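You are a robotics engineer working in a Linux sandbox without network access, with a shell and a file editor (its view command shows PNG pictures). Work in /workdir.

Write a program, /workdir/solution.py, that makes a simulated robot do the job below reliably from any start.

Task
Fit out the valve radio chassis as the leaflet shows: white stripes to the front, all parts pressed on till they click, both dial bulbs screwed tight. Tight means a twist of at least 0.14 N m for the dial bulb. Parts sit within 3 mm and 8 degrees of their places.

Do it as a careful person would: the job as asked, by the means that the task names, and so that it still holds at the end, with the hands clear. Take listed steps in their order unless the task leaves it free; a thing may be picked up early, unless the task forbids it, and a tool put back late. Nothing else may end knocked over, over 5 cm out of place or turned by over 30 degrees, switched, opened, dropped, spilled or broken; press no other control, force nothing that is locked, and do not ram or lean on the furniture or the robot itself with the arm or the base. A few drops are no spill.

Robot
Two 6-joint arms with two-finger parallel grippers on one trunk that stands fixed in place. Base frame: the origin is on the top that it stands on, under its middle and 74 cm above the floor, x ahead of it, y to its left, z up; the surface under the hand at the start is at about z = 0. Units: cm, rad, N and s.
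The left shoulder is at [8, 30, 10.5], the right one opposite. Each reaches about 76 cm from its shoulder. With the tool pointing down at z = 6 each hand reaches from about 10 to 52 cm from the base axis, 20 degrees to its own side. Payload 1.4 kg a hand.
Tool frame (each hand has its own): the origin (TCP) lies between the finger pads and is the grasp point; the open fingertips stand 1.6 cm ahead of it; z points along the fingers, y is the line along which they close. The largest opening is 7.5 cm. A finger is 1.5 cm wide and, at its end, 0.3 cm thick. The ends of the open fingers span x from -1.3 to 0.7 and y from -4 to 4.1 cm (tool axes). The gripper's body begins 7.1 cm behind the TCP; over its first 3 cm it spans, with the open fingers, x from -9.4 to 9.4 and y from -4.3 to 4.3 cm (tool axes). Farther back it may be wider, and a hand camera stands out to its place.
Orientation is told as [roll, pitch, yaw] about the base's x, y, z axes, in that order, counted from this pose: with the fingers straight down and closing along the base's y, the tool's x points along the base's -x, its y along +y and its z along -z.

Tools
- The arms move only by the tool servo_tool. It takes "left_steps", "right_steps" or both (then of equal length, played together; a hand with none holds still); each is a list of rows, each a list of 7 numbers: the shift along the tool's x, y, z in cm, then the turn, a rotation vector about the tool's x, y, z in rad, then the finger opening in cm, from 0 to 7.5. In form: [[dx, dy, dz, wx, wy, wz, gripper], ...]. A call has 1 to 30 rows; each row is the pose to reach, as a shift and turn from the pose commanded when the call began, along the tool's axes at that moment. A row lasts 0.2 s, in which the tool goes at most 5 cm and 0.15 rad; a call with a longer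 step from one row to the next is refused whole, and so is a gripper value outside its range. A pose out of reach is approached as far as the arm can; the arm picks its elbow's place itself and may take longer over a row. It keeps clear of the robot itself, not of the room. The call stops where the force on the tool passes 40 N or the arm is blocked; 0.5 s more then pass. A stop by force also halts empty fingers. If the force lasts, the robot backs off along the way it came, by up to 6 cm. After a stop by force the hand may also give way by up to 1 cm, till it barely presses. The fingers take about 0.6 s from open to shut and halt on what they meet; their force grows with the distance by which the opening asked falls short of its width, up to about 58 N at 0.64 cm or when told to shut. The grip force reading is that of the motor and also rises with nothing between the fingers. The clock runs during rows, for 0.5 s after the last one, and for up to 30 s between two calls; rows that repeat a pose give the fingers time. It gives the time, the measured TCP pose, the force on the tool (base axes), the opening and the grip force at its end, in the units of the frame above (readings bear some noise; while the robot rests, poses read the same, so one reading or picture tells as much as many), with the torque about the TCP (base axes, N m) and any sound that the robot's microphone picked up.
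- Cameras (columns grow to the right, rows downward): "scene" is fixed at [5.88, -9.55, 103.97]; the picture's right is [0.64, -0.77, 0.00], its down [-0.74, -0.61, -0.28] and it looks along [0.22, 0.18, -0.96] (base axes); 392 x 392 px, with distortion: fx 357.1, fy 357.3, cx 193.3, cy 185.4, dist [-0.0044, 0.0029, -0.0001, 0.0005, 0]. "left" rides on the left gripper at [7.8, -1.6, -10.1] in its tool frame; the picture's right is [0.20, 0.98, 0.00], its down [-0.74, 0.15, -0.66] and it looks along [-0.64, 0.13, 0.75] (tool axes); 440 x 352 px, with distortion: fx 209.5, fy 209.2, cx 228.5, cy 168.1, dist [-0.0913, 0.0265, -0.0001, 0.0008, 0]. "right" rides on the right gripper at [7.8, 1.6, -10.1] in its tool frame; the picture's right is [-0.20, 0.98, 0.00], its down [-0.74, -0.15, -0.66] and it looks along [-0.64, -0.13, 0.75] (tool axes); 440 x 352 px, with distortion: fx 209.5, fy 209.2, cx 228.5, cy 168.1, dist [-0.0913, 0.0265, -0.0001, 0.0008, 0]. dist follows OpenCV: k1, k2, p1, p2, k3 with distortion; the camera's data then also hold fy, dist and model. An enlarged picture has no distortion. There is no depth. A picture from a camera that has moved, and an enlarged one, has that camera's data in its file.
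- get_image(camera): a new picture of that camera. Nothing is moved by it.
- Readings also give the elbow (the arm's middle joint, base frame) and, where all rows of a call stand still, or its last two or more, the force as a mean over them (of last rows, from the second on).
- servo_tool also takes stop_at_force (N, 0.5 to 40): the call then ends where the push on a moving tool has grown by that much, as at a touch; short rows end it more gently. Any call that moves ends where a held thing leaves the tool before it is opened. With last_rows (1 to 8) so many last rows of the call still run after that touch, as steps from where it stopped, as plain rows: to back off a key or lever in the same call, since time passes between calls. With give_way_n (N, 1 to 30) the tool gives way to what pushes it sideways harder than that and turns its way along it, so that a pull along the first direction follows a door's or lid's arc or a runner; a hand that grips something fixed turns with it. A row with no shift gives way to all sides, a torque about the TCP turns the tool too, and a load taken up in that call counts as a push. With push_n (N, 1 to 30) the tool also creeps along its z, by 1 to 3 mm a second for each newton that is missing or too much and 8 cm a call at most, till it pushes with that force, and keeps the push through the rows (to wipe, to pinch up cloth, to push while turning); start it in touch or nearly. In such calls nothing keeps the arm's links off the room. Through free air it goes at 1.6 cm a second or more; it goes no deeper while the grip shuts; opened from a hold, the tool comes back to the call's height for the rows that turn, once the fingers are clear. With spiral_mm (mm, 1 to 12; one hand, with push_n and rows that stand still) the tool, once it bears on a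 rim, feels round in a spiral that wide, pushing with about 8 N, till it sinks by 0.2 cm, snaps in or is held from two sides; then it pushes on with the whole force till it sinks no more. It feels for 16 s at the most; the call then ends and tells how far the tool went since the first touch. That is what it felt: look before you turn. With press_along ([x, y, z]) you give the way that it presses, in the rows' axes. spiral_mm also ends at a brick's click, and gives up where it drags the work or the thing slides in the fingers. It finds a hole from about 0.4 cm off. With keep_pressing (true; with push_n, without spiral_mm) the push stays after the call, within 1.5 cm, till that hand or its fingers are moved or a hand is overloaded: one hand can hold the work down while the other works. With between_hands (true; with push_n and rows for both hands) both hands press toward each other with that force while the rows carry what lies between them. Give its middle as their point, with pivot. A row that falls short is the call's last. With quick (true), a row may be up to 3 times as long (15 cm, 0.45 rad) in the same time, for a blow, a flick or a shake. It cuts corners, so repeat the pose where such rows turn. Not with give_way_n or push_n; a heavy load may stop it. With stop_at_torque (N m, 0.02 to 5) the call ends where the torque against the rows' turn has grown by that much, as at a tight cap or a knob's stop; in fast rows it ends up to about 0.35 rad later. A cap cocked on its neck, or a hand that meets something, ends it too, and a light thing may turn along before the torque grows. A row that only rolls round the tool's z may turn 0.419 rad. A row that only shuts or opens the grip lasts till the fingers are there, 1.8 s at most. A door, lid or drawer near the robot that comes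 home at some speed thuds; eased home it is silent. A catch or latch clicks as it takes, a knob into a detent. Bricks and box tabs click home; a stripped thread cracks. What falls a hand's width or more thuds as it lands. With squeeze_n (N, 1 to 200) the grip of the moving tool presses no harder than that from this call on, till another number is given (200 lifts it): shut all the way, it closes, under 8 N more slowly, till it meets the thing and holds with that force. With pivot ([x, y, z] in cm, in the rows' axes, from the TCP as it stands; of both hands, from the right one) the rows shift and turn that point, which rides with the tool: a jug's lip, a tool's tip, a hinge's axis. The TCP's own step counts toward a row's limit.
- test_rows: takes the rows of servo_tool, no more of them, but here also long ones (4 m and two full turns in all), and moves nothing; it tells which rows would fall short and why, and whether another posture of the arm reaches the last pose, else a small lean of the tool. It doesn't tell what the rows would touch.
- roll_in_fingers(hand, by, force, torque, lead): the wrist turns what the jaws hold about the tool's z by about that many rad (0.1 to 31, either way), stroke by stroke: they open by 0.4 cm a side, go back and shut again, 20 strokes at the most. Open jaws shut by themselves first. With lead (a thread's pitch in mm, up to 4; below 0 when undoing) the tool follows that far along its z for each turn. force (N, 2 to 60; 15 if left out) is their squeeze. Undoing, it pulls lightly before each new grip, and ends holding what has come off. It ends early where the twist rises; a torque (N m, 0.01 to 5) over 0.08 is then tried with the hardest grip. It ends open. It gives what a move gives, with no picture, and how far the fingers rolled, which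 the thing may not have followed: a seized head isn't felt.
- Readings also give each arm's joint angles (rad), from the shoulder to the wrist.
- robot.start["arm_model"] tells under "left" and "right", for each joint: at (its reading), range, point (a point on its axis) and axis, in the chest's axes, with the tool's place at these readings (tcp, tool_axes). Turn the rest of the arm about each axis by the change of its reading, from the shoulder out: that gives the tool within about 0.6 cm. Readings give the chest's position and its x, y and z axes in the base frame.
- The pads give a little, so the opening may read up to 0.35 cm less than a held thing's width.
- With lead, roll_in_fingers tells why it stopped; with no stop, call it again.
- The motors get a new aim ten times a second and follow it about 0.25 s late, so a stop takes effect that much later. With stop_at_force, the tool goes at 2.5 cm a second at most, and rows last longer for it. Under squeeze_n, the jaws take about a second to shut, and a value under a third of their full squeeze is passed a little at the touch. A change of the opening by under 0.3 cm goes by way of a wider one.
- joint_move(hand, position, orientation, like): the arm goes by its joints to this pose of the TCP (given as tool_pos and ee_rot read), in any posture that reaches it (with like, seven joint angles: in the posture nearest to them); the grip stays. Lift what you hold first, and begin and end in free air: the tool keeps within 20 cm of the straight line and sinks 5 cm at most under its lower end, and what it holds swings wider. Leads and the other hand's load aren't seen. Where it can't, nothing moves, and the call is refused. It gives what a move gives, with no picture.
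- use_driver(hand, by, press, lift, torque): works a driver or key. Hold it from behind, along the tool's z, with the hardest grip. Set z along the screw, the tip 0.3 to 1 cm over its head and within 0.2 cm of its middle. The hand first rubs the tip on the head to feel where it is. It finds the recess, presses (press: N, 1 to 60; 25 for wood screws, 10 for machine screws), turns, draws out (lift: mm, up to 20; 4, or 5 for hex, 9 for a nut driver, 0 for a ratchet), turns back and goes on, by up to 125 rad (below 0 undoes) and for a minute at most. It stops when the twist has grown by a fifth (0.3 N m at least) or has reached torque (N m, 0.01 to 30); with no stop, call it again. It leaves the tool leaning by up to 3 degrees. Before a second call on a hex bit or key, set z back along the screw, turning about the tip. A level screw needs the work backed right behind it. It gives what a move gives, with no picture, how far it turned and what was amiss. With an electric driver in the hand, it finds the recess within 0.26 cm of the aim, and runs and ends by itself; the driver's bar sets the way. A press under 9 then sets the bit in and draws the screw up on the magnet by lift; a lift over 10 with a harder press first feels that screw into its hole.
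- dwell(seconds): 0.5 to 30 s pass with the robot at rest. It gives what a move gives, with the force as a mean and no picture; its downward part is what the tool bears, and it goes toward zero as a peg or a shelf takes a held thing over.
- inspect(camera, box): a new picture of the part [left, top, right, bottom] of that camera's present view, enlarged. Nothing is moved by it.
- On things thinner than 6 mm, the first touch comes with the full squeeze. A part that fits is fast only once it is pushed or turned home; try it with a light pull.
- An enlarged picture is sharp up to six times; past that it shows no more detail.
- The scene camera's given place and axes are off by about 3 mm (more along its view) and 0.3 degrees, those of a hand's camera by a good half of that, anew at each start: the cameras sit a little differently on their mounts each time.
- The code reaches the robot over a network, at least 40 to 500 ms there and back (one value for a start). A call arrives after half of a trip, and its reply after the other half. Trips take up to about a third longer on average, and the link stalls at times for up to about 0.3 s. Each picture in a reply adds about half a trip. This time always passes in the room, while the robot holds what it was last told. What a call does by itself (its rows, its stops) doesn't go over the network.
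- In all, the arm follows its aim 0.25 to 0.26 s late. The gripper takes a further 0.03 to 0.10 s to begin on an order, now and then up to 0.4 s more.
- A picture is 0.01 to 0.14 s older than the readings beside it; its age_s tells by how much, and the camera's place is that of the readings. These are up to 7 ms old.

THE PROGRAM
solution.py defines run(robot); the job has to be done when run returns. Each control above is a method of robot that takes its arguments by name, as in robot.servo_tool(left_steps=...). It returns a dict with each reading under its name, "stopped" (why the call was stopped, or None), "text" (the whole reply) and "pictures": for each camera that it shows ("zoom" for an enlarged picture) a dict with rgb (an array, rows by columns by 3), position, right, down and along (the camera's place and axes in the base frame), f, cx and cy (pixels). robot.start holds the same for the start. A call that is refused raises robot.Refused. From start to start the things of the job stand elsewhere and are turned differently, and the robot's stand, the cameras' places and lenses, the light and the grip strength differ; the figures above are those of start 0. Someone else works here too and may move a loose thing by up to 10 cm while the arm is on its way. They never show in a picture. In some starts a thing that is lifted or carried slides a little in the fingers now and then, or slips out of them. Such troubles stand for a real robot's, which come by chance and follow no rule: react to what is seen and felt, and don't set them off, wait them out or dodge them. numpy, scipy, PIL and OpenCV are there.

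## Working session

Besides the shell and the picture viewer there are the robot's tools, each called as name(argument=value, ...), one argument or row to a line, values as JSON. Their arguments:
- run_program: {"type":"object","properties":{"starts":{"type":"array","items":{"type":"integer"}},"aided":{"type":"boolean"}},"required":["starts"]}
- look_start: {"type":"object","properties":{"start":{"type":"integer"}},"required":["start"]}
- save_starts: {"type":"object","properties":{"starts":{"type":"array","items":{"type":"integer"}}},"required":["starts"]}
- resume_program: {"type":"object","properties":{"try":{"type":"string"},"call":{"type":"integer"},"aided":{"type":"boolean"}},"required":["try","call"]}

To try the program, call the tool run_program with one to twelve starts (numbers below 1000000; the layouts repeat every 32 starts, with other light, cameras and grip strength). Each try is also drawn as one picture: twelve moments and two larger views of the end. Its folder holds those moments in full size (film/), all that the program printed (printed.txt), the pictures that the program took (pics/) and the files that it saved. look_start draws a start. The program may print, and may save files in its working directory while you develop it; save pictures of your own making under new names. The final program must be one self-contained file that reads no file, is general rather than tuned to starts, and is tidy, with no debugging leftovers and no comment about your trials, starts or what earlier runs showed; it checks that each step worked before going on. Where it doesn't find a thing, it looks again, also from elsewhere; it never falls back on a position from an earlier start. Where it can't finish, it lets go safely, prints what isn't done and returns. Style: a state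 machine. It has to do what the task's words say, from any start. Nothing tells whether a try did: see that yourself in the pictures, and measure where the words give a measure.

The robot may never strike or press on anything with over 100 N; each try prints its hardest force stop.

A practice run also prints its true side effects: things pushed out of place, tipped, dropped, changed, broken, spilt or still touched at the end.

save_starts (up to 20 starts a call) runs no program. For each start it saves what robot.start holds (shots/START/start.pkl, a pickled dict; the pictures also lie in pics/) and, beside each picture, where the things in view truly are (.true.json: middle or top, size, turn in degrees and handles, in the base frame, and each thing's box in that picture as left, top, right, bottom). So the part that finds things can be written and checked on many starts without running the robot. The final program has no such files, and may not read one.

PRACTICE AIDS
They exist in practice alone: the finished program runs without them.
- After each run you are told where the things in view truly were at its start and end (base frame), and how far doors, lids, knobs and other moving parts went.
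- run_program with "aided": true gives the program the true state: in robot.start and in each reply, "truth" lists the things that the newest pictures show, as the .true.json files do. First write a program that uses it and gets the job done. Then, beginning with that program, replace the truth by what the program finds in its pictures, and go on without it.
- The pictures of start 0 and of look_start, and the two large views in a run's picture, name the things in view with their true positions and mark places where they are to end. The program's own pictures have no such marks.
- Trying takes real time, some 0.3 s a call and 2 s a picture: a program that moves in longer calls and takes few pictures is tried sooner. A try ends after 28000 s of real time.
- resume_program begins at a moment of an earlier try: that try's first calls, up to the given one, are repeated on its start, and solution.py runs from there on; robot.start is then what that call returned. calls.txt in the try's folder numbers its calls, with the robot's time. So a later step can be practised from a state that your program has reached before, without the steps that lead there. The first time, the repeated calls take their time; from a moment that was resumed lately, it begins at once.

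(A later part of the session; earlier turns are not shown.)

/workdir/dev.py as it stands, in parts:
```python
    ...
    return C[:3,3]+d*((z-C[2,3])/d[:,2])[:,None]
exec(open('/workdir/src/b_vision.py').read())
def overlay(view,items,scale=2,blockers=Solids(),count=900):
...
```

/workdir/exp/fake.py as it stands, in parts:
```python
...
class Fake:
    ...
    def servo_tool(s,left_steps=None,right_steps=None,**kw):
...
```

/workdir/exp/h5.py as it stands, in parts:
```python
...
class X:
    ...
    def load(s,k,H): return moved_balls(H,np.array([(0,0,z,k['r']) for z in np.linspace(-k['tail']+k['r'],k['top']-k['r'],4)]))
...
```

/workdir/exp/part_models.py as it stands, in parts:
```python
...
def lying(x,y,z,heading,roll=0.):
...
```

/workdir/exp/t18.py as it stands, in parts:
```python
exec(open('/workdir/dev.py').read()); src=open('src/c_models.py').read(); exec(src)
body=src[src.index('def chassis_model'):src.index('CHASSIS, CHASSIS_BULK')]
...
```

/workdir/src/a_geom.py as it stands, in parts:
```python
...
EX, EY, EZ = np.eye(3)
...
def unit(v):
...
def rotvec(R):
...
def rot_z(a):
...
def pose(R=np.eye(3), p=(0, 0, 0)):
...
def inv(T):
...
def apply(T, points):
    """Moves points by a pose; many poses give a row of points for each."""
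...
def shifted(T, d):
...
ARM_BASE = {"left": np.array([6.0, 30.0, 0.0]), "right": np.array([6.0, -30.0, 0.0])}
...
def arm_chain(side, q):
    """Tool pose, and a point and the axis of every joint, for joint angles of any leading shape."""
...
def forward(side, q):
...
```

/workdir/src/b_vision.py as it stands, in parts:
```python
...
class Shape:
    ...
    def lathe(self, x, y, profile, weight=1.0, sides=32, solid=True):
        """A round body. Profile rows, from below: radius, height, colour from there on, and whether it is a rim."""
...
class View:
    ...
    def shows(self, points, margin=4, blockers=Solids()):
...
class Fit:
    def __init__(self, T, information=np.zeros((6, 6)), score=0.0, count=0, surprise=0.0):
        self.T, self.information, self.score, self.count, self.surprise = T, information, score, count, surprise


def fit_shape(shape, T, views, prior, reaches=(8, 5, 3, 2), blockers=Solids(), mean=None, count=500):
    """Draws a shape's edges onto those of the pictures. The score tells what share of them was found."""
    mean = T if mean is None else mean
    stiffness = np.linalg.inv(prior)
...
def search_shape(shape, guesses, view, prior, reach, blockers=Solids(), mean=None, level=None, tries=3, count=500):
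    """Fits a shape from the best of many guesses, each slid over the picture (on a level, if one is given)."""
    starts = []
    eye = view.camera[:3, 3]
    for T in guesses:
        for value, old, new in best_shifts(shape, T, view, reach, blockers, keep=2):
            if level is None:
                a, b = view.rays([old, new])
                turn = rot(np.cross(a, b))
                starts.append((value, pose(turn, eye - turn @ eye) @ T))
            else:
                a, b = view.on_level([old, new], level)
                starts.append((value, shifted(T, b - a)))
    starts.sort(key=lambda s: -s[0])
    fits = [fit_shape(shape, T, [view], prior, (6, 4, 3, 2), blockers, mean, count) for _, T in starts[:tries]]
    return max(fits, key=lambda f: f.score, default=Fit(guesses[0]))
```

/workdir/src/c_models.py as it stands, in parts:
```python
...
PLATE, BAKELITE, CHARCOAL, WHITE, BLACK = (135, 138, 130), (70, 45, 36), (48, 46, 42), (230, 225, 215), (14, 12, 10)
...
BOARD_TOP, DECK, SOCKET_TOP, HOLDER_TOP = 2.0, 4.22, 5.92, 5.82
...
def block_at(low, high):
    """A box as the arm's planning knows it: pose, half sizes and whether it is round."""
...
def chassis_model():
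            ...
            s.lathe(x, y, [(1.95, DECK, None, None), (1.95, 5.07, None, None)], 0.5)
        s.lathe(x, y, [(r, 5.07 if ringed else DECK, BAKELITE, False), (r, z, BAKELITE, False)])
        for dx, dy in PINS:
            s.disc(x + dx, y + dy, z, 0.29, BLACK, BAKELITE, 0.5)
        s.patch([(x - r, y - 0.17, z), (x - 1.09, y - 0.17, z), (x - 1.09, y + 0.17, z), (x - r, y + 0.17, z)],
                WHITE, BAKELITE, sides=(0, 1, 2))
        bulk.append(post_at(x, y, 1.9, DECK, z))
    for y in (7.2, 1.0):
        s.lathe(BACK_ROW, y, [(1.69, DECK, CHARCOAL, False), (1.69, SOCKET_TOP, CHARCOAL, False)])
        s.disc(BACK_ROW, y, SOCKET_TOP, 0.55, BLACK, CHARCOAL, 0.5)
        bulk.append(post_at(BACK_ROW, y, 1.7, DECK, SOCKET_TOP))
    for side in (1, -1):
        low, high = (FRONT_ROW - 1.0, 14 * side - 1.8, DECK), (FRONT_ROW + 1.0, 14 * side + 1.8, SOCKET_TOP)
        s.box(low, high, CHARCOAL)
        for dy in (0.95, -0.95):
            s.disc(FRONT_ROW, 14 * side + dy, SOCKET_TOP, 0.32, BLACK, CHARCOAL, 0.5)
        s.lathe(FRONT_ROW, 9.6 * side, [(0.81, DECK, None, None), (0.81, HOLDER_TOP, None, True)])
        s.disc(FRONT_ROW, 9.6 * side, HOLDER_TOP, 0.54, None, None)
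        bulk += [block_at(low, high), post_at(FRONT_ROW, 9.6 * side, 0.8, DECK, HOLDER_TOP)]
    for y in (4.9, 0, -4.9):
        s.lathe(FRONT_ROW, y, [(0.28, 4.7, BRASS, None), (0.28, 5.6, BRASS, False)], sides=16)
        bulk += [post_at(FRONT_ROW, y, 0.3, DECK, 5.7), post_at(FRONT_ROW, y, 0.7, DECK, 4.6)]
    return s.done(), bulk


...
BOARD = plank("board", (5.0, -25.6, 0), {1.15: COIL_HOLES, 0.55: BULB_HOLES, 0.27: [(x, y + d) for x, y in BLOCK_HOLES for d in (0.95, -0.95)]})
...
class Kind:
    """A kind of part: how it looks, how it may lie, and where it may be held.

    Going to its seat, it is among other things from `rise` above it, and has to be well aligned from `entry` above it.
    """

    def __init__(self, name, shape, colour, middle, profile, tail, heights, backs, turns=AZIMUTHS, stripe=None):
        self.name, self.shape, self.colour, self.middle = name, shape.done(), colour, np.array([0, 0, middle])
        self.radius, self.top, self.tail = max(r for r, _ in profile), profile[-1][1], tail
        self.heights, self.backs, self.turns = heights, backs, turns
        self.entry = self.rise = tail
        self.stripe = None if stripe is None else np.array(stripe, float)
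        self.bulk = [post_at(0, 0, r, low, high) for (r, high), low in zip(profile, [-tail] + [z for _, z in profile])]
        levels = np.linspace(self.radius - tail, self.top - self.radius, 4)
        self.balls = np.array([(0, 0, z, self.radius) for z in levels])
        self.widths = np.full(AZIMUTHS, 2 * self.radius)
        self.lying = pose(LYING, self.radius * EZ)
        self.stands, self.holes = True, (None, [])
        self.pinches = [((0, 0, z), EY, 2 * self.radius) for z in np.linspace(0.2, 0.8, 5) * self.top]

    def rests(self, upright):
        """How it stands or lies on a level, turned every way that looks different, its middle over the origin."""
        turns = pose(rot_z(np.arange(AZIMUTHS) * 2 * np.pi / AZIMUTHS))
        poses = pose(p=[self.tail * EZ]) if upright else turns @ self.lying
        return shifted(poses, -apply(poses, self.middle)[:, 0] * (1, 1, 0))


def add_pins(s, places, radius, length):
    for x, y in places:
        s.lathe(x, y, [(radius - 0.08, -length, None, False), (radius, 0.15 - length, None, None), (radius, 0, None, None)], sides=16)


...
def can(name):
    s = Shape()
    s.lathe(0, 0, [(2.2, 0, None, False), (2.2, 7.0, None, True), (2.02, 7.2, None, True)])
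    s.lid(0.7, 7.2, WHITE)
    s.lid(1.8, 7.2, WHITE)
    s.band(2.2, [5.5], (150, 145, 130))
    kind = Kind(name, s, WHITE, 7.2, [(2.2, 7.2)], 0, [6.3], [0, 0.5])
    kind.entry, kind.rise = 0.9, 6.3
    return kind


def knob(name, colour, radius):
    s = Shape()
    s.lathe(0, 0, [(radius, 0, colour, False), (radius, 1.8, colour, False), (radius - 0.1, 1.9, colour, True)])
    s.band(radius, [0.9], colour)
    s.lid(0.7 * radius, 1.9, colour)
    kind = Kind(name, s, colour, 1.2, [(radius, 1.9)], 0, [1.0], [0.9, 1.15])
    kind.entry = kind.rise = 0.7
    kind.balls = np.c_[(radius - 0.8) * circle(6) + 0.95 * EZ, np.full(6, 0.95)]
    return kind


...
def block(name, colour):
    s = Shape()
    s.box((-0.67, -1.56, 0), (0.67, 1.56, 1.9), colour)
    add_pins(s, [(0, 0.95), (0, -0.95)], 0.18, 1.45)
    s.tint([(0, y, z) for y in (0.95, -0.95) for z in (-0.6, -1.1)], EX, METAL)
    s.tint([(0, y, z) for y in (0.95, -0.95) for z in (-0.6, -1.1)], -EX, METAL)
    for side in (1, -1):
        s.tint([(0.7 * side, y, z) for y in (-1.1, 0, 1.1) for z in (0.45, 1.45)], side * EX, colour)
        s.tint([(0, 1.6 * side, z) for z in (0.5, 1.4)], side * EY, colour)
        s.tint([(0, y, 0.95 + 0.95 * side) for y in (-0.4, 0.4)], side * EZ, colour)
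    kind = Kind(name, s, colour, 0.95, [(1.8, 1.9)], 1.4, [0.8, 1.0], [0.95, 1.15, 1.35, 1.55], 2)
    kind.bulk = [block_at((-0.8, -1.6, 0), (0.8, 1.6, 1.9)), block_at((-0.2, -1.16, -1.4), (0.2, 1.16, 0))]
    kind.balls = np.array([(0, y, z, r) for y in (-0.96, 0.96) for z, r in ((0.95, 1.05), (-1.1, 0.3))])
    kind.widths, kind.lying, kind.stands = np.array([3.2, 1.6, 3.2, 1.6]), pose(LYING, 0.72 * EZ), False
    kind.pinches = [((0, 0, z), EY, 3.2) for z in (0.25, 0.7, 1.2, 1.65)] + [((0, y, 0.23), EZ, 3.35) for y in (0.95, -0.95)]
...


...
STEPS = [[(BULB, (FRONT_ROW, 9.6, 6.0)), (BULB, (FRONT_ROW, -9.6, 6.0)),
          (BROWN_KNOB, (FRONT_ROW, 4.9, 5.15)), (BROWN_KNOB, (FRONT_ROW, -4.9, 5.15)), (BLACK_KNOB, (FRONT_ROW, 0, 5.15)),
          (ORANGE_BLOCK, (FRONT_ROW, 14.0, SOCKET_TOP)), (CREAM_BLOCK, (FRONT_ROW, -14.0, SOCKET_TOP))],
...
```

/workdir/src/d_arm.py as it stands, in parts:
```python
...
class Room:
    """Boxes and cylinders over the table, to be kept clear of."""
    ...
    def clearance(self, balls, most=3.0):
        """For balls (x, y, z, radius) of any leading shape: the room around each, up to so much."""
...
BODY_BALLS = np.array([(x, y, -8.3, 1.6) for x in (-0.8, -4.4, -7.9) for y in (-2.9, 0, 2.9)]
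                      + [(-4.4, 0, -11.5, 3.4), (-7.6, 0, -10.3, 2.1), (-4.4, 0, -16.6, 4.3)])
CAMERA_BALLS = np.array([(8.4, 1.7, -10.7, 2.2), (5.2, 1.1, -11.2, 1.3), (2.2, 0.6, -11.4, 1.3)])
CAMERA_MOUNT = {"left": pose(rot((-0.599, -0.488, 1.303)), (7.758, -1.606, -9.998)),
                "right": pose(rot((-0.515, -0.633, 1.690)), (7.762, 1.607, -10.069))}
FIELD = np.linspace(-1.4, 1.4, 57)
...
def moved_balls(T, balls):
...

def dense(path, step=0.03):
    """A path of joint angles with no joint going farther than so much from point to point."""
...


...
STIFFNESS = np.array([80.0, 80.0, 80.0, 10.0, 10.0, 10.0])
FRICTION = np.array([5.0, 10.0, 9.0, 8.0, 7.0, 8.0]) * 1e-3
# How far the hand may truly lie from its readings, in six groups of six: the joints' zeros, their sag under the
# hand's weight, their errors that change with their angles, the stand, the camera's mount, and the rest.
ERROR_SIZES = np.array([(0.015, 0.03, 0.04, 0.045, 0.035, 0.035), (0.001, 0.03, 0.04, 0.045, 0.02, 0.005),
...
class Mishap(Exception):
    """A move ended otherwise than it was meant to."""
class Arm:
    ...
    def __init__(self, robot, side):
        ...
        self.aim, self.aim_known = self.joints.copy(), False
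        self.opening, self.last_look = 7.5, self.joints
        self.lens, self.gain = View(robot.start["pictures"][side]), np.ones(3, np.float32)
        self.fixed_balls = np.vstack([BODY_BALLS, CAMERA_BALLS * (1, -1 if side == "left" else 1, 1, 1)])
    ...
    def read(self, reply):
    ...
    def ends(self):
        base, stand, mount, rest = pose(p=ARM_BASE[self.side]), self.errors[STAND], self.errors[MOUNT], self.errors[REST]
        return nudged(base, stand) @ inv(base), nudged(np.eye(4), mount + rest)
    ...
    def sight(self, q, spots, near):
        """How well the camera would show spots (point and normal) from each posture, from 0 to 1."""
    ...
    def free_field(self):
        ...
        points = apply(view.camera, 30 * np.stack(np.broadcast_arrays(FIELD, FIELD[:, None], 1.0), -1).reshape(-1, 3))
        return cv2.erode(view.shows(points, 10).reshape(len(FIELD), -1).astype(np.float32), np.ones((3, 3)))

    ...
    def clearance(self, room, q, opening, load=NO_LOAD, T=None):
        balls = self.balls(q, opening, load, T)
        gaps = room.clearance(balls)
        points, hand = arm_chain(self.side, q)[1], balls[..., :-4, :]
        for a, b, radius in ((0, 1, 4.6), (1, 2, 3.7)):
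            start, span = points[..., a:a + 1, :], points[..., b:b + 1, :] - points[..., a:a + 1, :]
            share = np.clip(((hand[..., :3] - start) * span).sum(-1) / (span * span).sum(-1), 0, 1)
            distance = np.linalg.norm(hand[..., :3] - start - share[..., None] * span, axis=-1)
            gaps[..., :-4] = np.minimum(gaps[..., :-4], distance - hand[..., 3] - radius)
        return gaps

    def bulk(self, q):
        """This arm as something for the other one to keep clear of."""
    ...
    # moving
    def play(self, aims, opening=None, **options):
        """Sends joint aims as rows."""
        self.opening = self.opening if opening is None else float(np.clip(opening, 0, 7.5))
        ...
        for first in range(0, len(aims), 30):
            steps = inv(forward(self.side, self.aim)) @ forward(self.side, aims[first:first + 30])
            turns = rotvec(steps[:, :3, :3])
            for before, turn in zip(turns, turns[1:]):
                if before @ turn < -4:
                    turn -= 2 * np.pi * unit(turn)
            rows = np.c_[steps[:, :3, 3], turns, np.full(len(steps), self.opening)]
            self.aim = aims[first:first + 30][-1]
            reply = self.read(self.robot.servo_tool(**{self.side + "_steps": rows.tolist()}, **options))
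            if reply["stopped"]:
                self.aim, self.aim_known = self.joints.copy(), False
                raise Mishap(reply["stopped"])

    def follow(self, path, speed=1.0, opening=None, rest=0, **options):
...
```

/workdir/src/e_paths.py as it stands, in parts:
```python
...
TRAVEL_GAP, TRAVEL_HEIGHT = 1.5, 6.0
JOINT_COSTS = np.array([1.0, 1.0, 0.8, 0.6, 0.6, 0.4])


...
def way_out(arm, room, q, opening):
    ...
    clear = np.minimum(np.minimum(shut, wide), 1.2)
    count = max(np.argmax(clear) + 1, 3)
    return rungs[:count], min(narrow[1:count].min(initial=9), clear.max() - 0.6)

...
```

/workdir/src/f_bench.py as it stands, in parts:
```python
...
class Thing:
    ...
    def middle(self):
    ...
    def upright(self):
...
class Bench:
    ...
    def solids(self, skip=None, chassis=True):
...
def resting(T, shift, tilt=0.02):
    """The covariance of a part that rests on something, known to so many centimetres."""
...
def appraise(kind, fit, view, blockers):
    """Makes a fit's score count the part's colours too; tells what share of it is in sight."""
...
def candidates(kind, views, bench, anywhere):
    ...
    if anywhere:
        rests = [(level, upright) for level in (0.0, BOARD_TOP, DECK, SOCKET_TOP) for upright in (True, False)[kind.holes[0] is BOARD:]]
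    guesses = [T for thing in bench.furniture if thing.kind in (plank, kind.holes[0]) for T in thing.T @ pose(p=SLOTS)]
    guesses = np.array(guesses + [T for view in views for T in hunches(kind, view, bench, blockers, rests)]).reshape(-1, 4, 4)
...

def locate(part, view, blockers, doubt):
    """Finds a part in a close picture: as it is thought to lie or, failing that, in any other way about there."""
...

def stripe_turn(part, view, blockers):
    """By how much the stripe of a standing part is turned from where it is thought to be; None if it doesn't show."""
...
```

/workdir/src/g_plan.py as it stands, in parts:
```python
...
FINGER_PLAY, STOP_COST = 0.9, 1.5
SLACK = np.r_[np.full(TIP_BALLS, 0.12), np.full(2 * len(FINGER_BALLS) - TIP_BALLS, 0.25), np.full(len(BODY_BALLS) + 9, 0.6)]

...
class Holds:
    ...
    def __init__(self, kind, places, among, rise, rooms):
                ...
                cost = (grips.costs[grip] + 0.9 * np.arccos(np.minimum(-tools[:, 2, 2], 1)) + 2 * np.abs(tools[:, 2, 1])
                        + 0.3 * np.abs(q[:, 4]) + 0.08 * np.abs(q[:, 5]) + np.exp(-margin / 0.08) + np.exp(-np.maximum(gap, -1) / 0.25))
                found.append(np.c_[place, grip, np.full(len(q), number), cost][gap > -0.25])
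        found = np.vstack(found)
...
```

```bash
cd /workdir && cp -r src src_bak1 && python - <<'EOF'
import re
def sub(path, old, new, count=1):
    s=open(path).read()
    assert s.count(old)>=1, (path, old)
    assert count!=1 or s.count(old)==1, ('many',path, old)
    open(path,'w').write(s.replace(old,new))
D='src/d_arm.py'
sub(D,'''def dense(path, step=0.03):''','''def from_line(points, start, end):
    """Distances of rows of points from the lines between two points."""
    start, span = start[..., None, :], (end - start)[..., None, :]
    share = np.clip(((points - start) * span).sum(-1) / (span * span).sum(-1), 0, 1)
    return np.linalg.norm(points - start - share[..., None] * span, axis=-1)


def guard_gap(side, q):
    """About how far the hand is from where the robot itself stops it short of its trunk, the arm's base or the upper arm."""
    T, points, axes = arm_chain(side, q)
    base, shoulder, elbow, wrist, centre = (points[..., k, :] for k in range(5))
    hand = apply(T, GUARDED_BALLS[:, :3] * (1, -1 if side == "left" else 1, 1))
    hand = np.concatenate([hand, np.stack([centre - 4.0 * axes[..., 4, :], wrist], -2)], -2)
    back = 0.73 * np.cross(unit(elbow - shoulder), axes[..., 1, :])
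    out = np.maximum(np.abs(hand - ARM_BASE[side] - 0.85 * EX) - (1.05, 8.45, 4.65), 0)
    gaps = [from_line(hand, 0 * EZ, 6.2 * EZ) - 4.9, from_line(hand, base, base + 10 * EZ) - 5.25,
            np.linalg.norm(out, axis=-1) - 2.7, from_line(hand, shoulder + back, elbow + back) - 5.7]
    return (np.min(gaps, 0) - np.r_[GUARDED_BALLS[:, 3], 3.5, 4.45]).min(-1)


def dense(path, step=0.03):''')
sub(D,'''CAMERA_MOUNT = {''','''GUARDED_BALLS = np.array([(x, side * y, z, r) for side in (1, -1) for x, y, z, r in (
    (0, 3.9, 1.4, 0.05), (-0.6, 5.1, -4.6, 1.1), (-5, 5.1, -4.9, 0.85), (-8, 5.1, -7, 1.1), (-0.8, 2.9, -8.3, 1.15), (-7.9, 2.9, -8.3, 1.0))]
    + [(-4.4, 0, -11.5, 2.5), (-4.4, 0, -16.6, 2.4), (8.4, 1.7, -10.7, 0.9), (4, 0.9, -11.3, 0.65)])
CAMERA_MOUNT = {''')
sub(D,'''        balls = self.balls(q, opening, load, T)
        gaps = room.clearance(balls)
        points, hand = arm_chain(self.side, q)[1], balls[..., :-4, :]
        for a, b, radius in ((0, 1, 4.6), (1, 2, 3.7)):
            start, span = points[..., a:a + 1, :], points[..., b:b + 1, :] - points[..., a:a + 1, :]
            share = np.clip(((hand[..., :3] - start) * span).sum(-1) / (span * span).sum(-1), 0, 1)
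            distance = np.linalg.norm(hand[..., :3] - start - share[..., None] * span, axis=-1)
            gaps[..., :-4] = np.minimum(gaps[..., :-4], distance - hand[..., 3] - radius)
        return gaps
''','''        """The room around each ball, and last that which the robot's own guard may still grant."""
        balls = self.balls(q, opening, load, T)
        gaps = room.clearance(balls)
        if len(load):
            points, held = arm_chain(self.side, q)[1], slice(-6 - len(load), -6)
            for a, b, radius in ((0, 1, 4.6), (1, 2, 3.7)):
                distance = from_line(balls[..., held, :3], points[..., a, :], points[..., b, :])
                gaps[..., held] = np.minimum(gaps[..., held], distance - load[:, 3] - radius)
        return np.concatenate([gaps, guard_gap(self.side, q)[..., None] + 0.5], -1)

    def allowed(self, q):
        """Whether the robot's own guard lets the arm have these joint angles. Where that is in doubt, the robot is asked."""
        if guard_gap(self.side, q) > 1.0:
            return True
        way = [self.aim] + [np.r_[end[0], -0.6, 1.6, 1.3, end[4:]] for end in (self.aim, q)] + [q]
        aims = np.vstack([np.linspace(a, b, 11)[1:] for a, b in zip(way, way[1:])])
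        return "30 (row" not in self.robot.test_rows(**self.rows(aims))["text"]

    def shyness(self, q):
        """A cost for postures like those in which something has gone wrong."""
        return sum(2.5 * np.exp(-(((q - other) * JOINT_COSTS) ** 2).sum(-1) / 0.04) for other in self.troubles)
''')
sub(D,'''    def play(self, aims, opening=None, **options):
        """Sends joint aims as rows."""''','''    def rows(self, aims):
        steps = inv(forward(self.side, self.aim)) @ forward(self.side, aims)
        turns = rotvec(steps[:, :3, :3])
        for before, turn in zip(turns, turns[1:]):
            if before @ turn < -4:
                turn -= 2 * np.pi * unit(turn)
        return {self.side + "_steps": np.c_[steps[:, :3, 3], turns, np.full(len(steps), self.opening)].tolist()}

    def play(self, aims, opening=None, **options):
        """Sends joint aims as rows."""''')
sub(D,'''            steps = inv(forward(self.side, self.aim)) @ forward(self.side, aims[first:first + 30])
            turns = rotvec(steps[:, :3, :3])
            for before, turn in zip(turns, turns[1:]):
                if before @ turn < -4:
                    turn -= 2 * np.pi * unit(turn)
            rows = np.c_[steps[:, :3, 3], turns, np.full(len(steps), self.opening)]
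            self.aim = aims[first:first + 30][-1]
            reply = self.read(self.robot.servo_tool(**{self.side + "_steps": rows.tolist()}, **options))
            if reply["stopped"]:
                self.aim, self.aim_known = self.joints.copy(), False
                raise Mishap(reply["stopped"])
''','''            reply = self.read(self.robot.servo_tool(**self.rows(aims[first:first + 30]), **options))
            self.aim = aims[first:first + 30][-1]
            if reply["stopped"] or "out of reach" in reply["text"]:
                self.aim, self.aim_known = self.joints.copy(), False
                raise Mishap(reply["stopped"] or "the arm fell short")
''')
sub(D,'''        self.opening, self.last_look = 7.5, self.joints
''','''        self.opening, self.last_look, self.troubles = 7.5, self.joints, []
''')
sub(D,'''        return cv2.erode(view.shows(points, 10).reshape(len(FIELD), -1).astype(np.float32), np.ones((3, 3)))''',
'''        free = view.shows(points, 10).reshape(len(FIELD), -1).astype(np.uint8)
        return np.clip((cv2.distanceTransform(free, cv2.DIST_L2, 3) - 1) / 3.5, 0, 1) ** 0.7''')
sub(D,'''ARM_BASE''','''ARM_BASE''',0)
sub(D,'''FRICTION = np.array([5.0, 10.0, 9.0, 8.0, 7.0, 8.0]) * 1e-3
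''','''FRICTION = np.array([5.0, 10.0, 9.0, 8.0, 7.0, 8.0]) * 1e-3
JOINT_COSTS = np.array([1.0, 1.0, 0.8, 0.6, 0.6, 0.4])
''')
E='src/e_paths.py'
sub(E,'''JOINT_COSTS = np.array([1.0, 1.0, 0.8, 0.6, 0.6, 0.4])
''','')
sub(E,'''    count = max(np.argmax(clear) + 1, 3)
    return rungs[:count], min(narrow[1:count].min(initial=9), clear.max() - 0.6)''','''    best = np.argmax(clear - 0.05 * np.arange(len(clear)))
    count = max(best + 1, 3)
    return rungs[:count], min(narrow[1:count].min(initial=9), clear[best] - 0.45)''')
G='src/g_plan.py'
sub(G,'''np.full(len(BODY_BALLS) + 9, 0.6)]''','''np.full(len(BODY_BALLS) + 9, 0.6), 0.15]''')
sub(G,'''+ np.exp(-np.maximum(gap, -1) / 0.25))''','''+ np.exp(-np.maximum(gap, -1) / 0.25)
                        + arm.shyness(q))''')
B='src/b_vision.py'
sub(B,'''        self.T, self.information, self.score, self.count, self.surprise = T, information, score, count, surprise
''','''        self.T, self.information, self.score, self.count, self.surprise = T, information, score, count, surprise

    def merit(self):
        """The score, counting for less where few edges were in sight."""
        return self.score * np.sqrt(self.count)
''')
sub(B,'''max(fits, key=lambda f: f.score, default''','''max(fits, key=Fit.merit, default''')
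C='src/c_models.py'
sub(C,'''[(radius, 0, colour, False), (radius, 1.8, colour, False), (radius - 0.1, 1.9, colour, True)]''','''[(radius, 0, colour, False), (radius, 1.68, colour, False), (radius - 0.19, 1.9, colour, True)]''')
sub(C,'''    kind.entry = kind.rise = 0.7
''','''    kind.entry, kind.rise, kind.push = 1.05, 1.05, 12
''')
sub(C,'''4.9, 5.15)''','''4.9, 4.8)''',0)
sub(C,'''0, 5.15)''','''0, 4.8)''')
sub(C,'''    kind.entry, kind.rise = 0.9, 6.3
''','''    kind.entry, kind.rise, kind.push = 0.9, 6.3, 12
''')
sub(C,'''        self.entry = self.rise = tail
''','''        self.entry, self.rise, self.push = tail, tail, 24
''')
sub(C,'''    Going to its seat, it is among other things from `rise` above it, and has to be well aligned from `entry` above it.
''','''    Going to its seat, it is among other things from `rise` above it, has to be well aligned from `entry` above it,
    and is pressed on with `push` at the most.
''')
sub(C,'''    add_pins(s, [(0, 0.95), (0, -0.95)], 0.18, 1.45)''','''    add_pins(s, [(0, 0.95), (0, -0.95)], 0.18, 1.5, 0.5)''')
sub(C,'''def add_pins(s, places, radius, length):
    for x, y in places:
        s.lathe(x, y, [(radius - 0.08, -length, None, False), (radius, 0.15 - length, None, None), (radius, 0, None, None)], sides=16)''','''def add_pins(s, places, radius, length, weight=1.0):
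    for x, y in places:
        s.lathe(x, y, [(radius - 0.08, -length, None, False), (radius, 0.15 - length, None, None), (radius, 0, None, None)], weight, 16)''')
sub(C,'''[(1.8, 1.9)], 1.4, [0.8, 1.0]''','''[(1.8, 1.9)], 1.5, [0.8, 1.0]''')
sub(C,'''block_at((-0.2, -1.16, -1.4)''','''block_at((-0.2, -1.16, -1.5)''')
sub(C,'''(-1.1, 0.3))''','''(-1.2, 0.3))''')
sub(C,'''[(0.81, DECK, None, None), (0.81, HOLDER_TOP, None, True)]''','''[(0.83, DECK, None, None), (0.83, HOLDER_TOP, None, True)]''')
sub(C,'''HOLDER_TOP, 0.54, None''','''HOLDER_TOP, 0.5, None''')
sub(C,'''[(1.69, DECK, CHARCOAL, False), (1.69, SOCKET_TOP, CHARCOAL, False)]''','''[(1.67, DECK, CHARCOAL, False), (1.67, SOCKET_TOP, CHARCOAL, False)]''')
sub(C,'''SOCKET_TOP, 0.55, BLACK''','''SOCKET_TOP, 0.48, BLACK''')
F='src/f_bench.py'
s=open(F).read()
a=s.index('def locate('); b=s.index('def stripe_turn')
s=s[:a]+'''def locate(part, view, bench, doubt):
    """Finds a part in a close picture: as it is thought to rest or, failing that, in any other way about there."""
    kind, T, blockers, room = part.kind, part.T, bench.solids(part), Room(bench.bulk(part))
    reach = min(1.6 * view.focal[0] / np.linalg.norm(part.middle() - view.camera[:3, 3]), 90)

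    def best(groups, tilt):
        fits = [search_shape(kind.shape, guesses, view, doubt + resting(guesses[0], 0.8, tilt), reach, blockers, count=300) for guesses in groups]
        for fit in fits:
            appraise(kind, fit, view, blockers)
            fit.score *= fit.T[2, 2] > 0.8 or room.clearance(moved_balls(fit.T, kind.balls)).min() > -0.7
        return max(fits, key=Fit.merit)

    turned = shifted(pose(rot_z((np.arange(24) - 6) * np.pi / 12)) @ shifted(T, -part.middle()), part.middle())
    same = [[T]] if part.upright() else np.split(turned, 2)
    fit = best(same, 0.02)
    if fit.score < 0.3:
        ground = max(part.ends()[:, 2].min() - (0 if part.upright() else kind.lying[2, 3]), 0)
        others = shifted(kind.rests(not part.upright()), part.middle() * (1, 1, 0) + ground * EZ)
        other = best(same + np.array_split(others, min(len(others), 2)), 0.2)
        fit = other if other.merit() > 1.2 * fit.merit() else fit
    return fit


'''+s[b:]
s=s.replace('''        rests = [(level, upright) for level in (0.0, BOARD_TOP, DECK, SOCKET_TOP) for upright in (True, False)[kind.holes[0] is BOARD:]]
''','''        rests = [(level, upright) for level in (0.0, BOARD_TOP, DECK) for upright in (True, False)[kind.holes[0] is BOARD:]]
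        rests.append((SOCKET_TOP, False))
''')
open(F,'w').write(s)
EOF
grep -n "SLACK" src/*.py | head; grep -n "4.8)" src/c_models.py
```

```text
src/g_plan.py:6:SLACK = np.r_[np.full(TIP_BALLS, 0.12), np.full(2 * len(FINGER_BALLS) - TIP_BALLS, 0.25), np.full(len(BODY_BALLS) + 9, 0.6), 0.15]
src/g_plan.py:66:                gap = (arm.clearance(room, q, grips.openings[grip], T=tools) - SLACK).min(-1)
280:          (BROWN_KNOB, (FRONT_ROW, 4.9, 4.8)), (BROWN_KNOB, (FRONT_ROW, -4.9, 4.8)), (BLACK_KNOB, (FRONT_ROW, 0, 4.8)),
```

```bash
cd /workdir && grep -v '^      learn\|twist\|found\|align\|load' runs/017_start5/out.txt | cut -c1-140 | tail -48
```

```text
PLAN brown knob t1617 call 669 view 176 cpu 210
    plan brown knob cost 7.27 stops 1312 481
APPROACH brown knob t1617 call 669 view 176 cpu 212
      search sight_thing 0.14 n246 s2.9 view 177
    thing brown knob False [28.94  3.31  6.31] [132.19  93.68]
    pick right 1572 of 1104 z [ 0.05  0.11 -0.99]
CHOOSE brown knob t1631 call 672 view 177 cpu 213
INSPECT brown knob t1631 call 672 view 177 cpu 213
      search locate 0.37 n178 s0.4 view 179
      search sight_thing 0.38 n175 s0.2 view 179
    thing brown knob True [31.26  2.03  5.9 ] [-6.29 94.73]
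PLAN brown knob t1634 call 675 view 179 cpu 214
    plan brown knob cost 7.65 stops 791 481
APPROACH brown knob t1634 call 675 view 179 cpu 216
      search sight_thing 0.16 n188 s2.1 view 180
    thing brown knob False [31.26  2.03  5.9 ] [-6.29 94.73]
    pick right 1210 of 1104 z [ 0.19 -0.05 -0.98]
CHOOSE brown knob t1640 call 677 view 180 cpu 216
INSPECT brown knob t1640 call 677 view 180 cpu 216
      search locate 0.24 n140 s0.3 view 182
      search locate 0.25 n141 s0.3 view 182
      search sight_thing 0.26 n139 s0.2 view 182
    thing brown knob True [29.73  2.25  5.91] [-177.68   93.89]
PLAN brown knob t1645 call 680 view 182 cpu 218
    plan brown knob cost 7.88 stops 941 481
APPROACH brown knob t1645 call 680 view 182 cpu 220
      search sight_thing 0.16 n105 s4.0 view 183
    thing brown knob False [29.73  2.25  5.91] [-177.68   93.89]
    pick left 4553 of 1104 z [ 0.46 -0.02 -0.89]
CHOOSE brown knob t1658 call 683 view 183 cpu 220
INSPECT brown knob t1658 call 683 view 183 cpu 220
      search locate 0.33 n129 s0.3 view 185
      search locate 0.34 n128 s0.4 view 185
      search sight_thing 0.34 n128 s0.1 view 185
    thing brown knob True [29.73  2.97  5.72] [146.37  95.68]
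PLAN brown knob t1663 call 686 view 185 cpu 222
    plan brown knob cost 7.67 stops 760 481
APPROACH brown knob t1663 call 686 view 185 cpu 224
      search sight_thing 0.31 n97 s3.6 view 186
    thing brown knob True [29.71  2.98  5.71] [146.66  95.64]
    pick left 3094 of 1104 z [ 0.27 -0.26 -0.93]
GRIP brown knob t1670 call 688 view 186 cpu 224
    down [-0.02 -0.02 -0.09  0.    0.02  0.1 ] [0.8 0.1 0.9]
    grip (0.0,) 3.98
   ## Mishap("the fingers don't have the brown knob as they should")
FINISH brown knob t1680 call 696 view 186 cpu 224
      ! 1683.6 ['stopped in row 13 (left hand): the held thing left the tool; the commanded pose is now the measured one']
   ## Mishap('stopped in row 13 (left hand): the held thing left the tool; the commanded pose is now the measured one')
```

```bash
cd /workdir && grep -v '^      learn\|twist\|found\|align\|load\|sight_chassis\|chassis not' runs/017_start5/out.txt | cut -c1-140 | sed -n '/^CHECK dial bulb/,$p' | tail -n +28 | head -100
```

```text
      sits 0.66 n140 s0.7 [ 0.02 -0.    0.09 -0.49 -0.77  0.01]
    sits True
    down [-0.05 -0.06 -0.07 -0.03  0.08 -0.01] [-0.5 -2.8 -0.9]
    grip (0.0, 42) 1.37
    grip (2.6,) 2.55
    grip (0.0, 42) 1.36
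    grip (2.6,) 2.54
    grip (0.0, 42) 1.35
    grip (2.6,) 2.57
    grip (0.0, 42) 1.35
    grip (2.6,) 2.57
    grip (0.0, 42) 1.33
    grip (2.6,) 2.56
    grip (0.0, 42) 1.34
    grip (2.6,) 2.56
    grip (0.0, 42) 1.38
    grip (2.6,) 2.55
    grip (7.5,) 7.49
CHECK dial bulb t694 call 292 view 44 cpu 67
      sits 0.75 n137 s1.2 [-0.01  0.03  0.03  0.65  1.66 -0.04]
    sits True
    DONE dial bulb
CHOOSE dial bulb t694 call 293 view 45 cpu 67
INSPECT brown knob t694 call 293 view 45 cpu 67
      search locate 0.32 n236 s0.3 view 47
      search locate 0.38 n227 s0.7 view 47
      search sight_thing 0.38 n225 s0.1 view 47
    thing brown knob True [ 20.08 -15.8    2.79] [-151.01   92.  ]
PLAN brown knob t698 call 296 view 47 cpu 69
    plan brown knob cost 3.85 stops 726 372
APPROACH brown knob t698 call 296 view 47 cpu 71
      search sight_thing 0.24 n239 s1.4 view 48
    thing brown knob True [ 19.92 -16.02   2.78] [-147.29   91.87]
    pick left 900 of 1104 z [-0.51 -0.31 -0.8 ]
GRIP brown knob t713 call 299 view 48 cpu 71
    down [-0.1   0.07  0.2   0.02  0.1  -0.01] [ 2.3 -2.   3.8]
    grip (0.0,) 2.49
CARRY brown knob t727 call 310 view 48 cpu 71
    goal True None [22.48 15.85  5.15] [14.99  0.  ] q [-1.58 -0.09  2.53  1.04 -0.87  1.13]
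INSERT brown knob t734 call 311 view 48 cpu 72
    lower [0.05 0.04 1.5 ] off [ 0.01  0.56  0.66  1.2  -0.21 -0.21] F [0.  1.  3.5] w 2.49
    stir [0.05 0.18] off [-0.09  1.22  0.39  2.64  0.41 -0.01] F [0.8 1.9 0.7] w 2.49
PRESS brown knob t755 call 325 view 50 cpu 74
    pressed False off [-0.14  1.22  0.36  2.73  0.34 -0.04] F [0.4 0.8 0.9] w 2.49
RELEASE brown knob t762 call 331 view 50 cpu 74
    grip (3.39,) 3.38
    grip (7.5,) 7.45
CHECK brown knob t772 call 336 view 50 cpu 74
      sits 0.03 n243 s0.3 [ 0.   -0.    0.07  0.03  0.19  0.01]
    sits False
    FAILED brown knob
CHOOSE brown knob t772 call 337 view 51 cpu 74
INSPECT brown knob t772 call 337 view 51 cpu 74
      ! 774.8 ['stopped in row 10 (left hand): the arm was blocked (forearm on something outside); the commanded pose is now the measured on
   ## Mishap('stopped in row 10 (left hand): the arm was blocked (forearm on something outside); the commanded pose is now the measured one'
RECOVER brown knob t775 call 338 view 51 cpu 75
    grip (8.05,) 7.45
    grip (7.5,) 7.45
CHOOSE brown knob t787 call 344 view 51 cpu 75
INSPECT brown knob t787 call 344 view 51 cpu 75
      search locate 0.08 n280 s0.2 view 53
      search locate 0.07 n286 s0.3 view 53
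      search locate 0.10 n300 s0.2 view 55
      search locate 0.23 n300 s0.8 view 55
SEARCH brown knob t800 call 351 view 55 cpu 77
CHOOSE brown knob t895 call 378 view 67 cpu 97
INSPECT brown knob t895 call 378 view 67 cpu 97
      search locate 0.23 n188 s0.4 view 69
      search locate 0.27 n186 s0.7 view 69
      search sight_thing 0.28 n189 s0.2 view 69
    thing brown knob True [30.73 13.74  6.73] [23.36 95.34]
PLAN brown knob t903 call 381 view 69 cpu 98
    plan brown knob cost 3.93 stops 3109 372
APPROACH brown knob t903 call 381 view 69 cpu 100
      search sight_thing 0.11 n300 s5.7 view 70
    thing brown knob False [30.73 13.74  6.73] [23.36 95.34]
    pick left 804 of 1104 z [ 0.72  0.31 -0.62]
CHOOSE brown knob t912 call 383 view 70 cpu 101
INSPECT brown knob t912 call 383 view 70 cpu 101
      search locate 0.30 n232 s0.3 view 72
      search locate 0.31 n238 s0.5 view 72
      search sight_thing 0.30 n251 s0.2 view 72
    thing brown knob True [29.73 14.89  6.8 ] [ 97.62 101.3 ]
PLAN brown knob t921 call 387 view 72 cpu 102
    plan brown knob cost 5.19 stops 2154 371
APPROACH brown knob t921 call 387 view 72 cpu 104
      search sight_thing 0.15 n217 s1.9 view 73
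    thing brown knob False [29.73 14.89  6.8 ] [ 97.62 101.3 ]
    pick left 456 of 1104 z [-0.03  0.19 -0.98]
CHOOSE brown knob t935 call 390 view 73 cpu 104
INSPECT brown knob t935 call 390 view 73 cpu 104
      search locate 0.34 n199 s0.9 view 75
      search locate 0.36 n197 s1.1 view 75
      search sight_thing 0.36 n197 s0.1 view 75
    thing brown knob True [31.05 14.97  6.53] [ 36.54 106.81]
PLAN brown knob t939 call 393 view 75 cpu 106
    plan brown knob cost 7.56 stops 1801 371
APPROACH brown knob t939 call 393 view 75 cpu 108
      search sight_thing 0.18 n218 s3.7 view 76
    thing brown knob False [31.05 14.97  6.53] [ 36.54 106.81]
```

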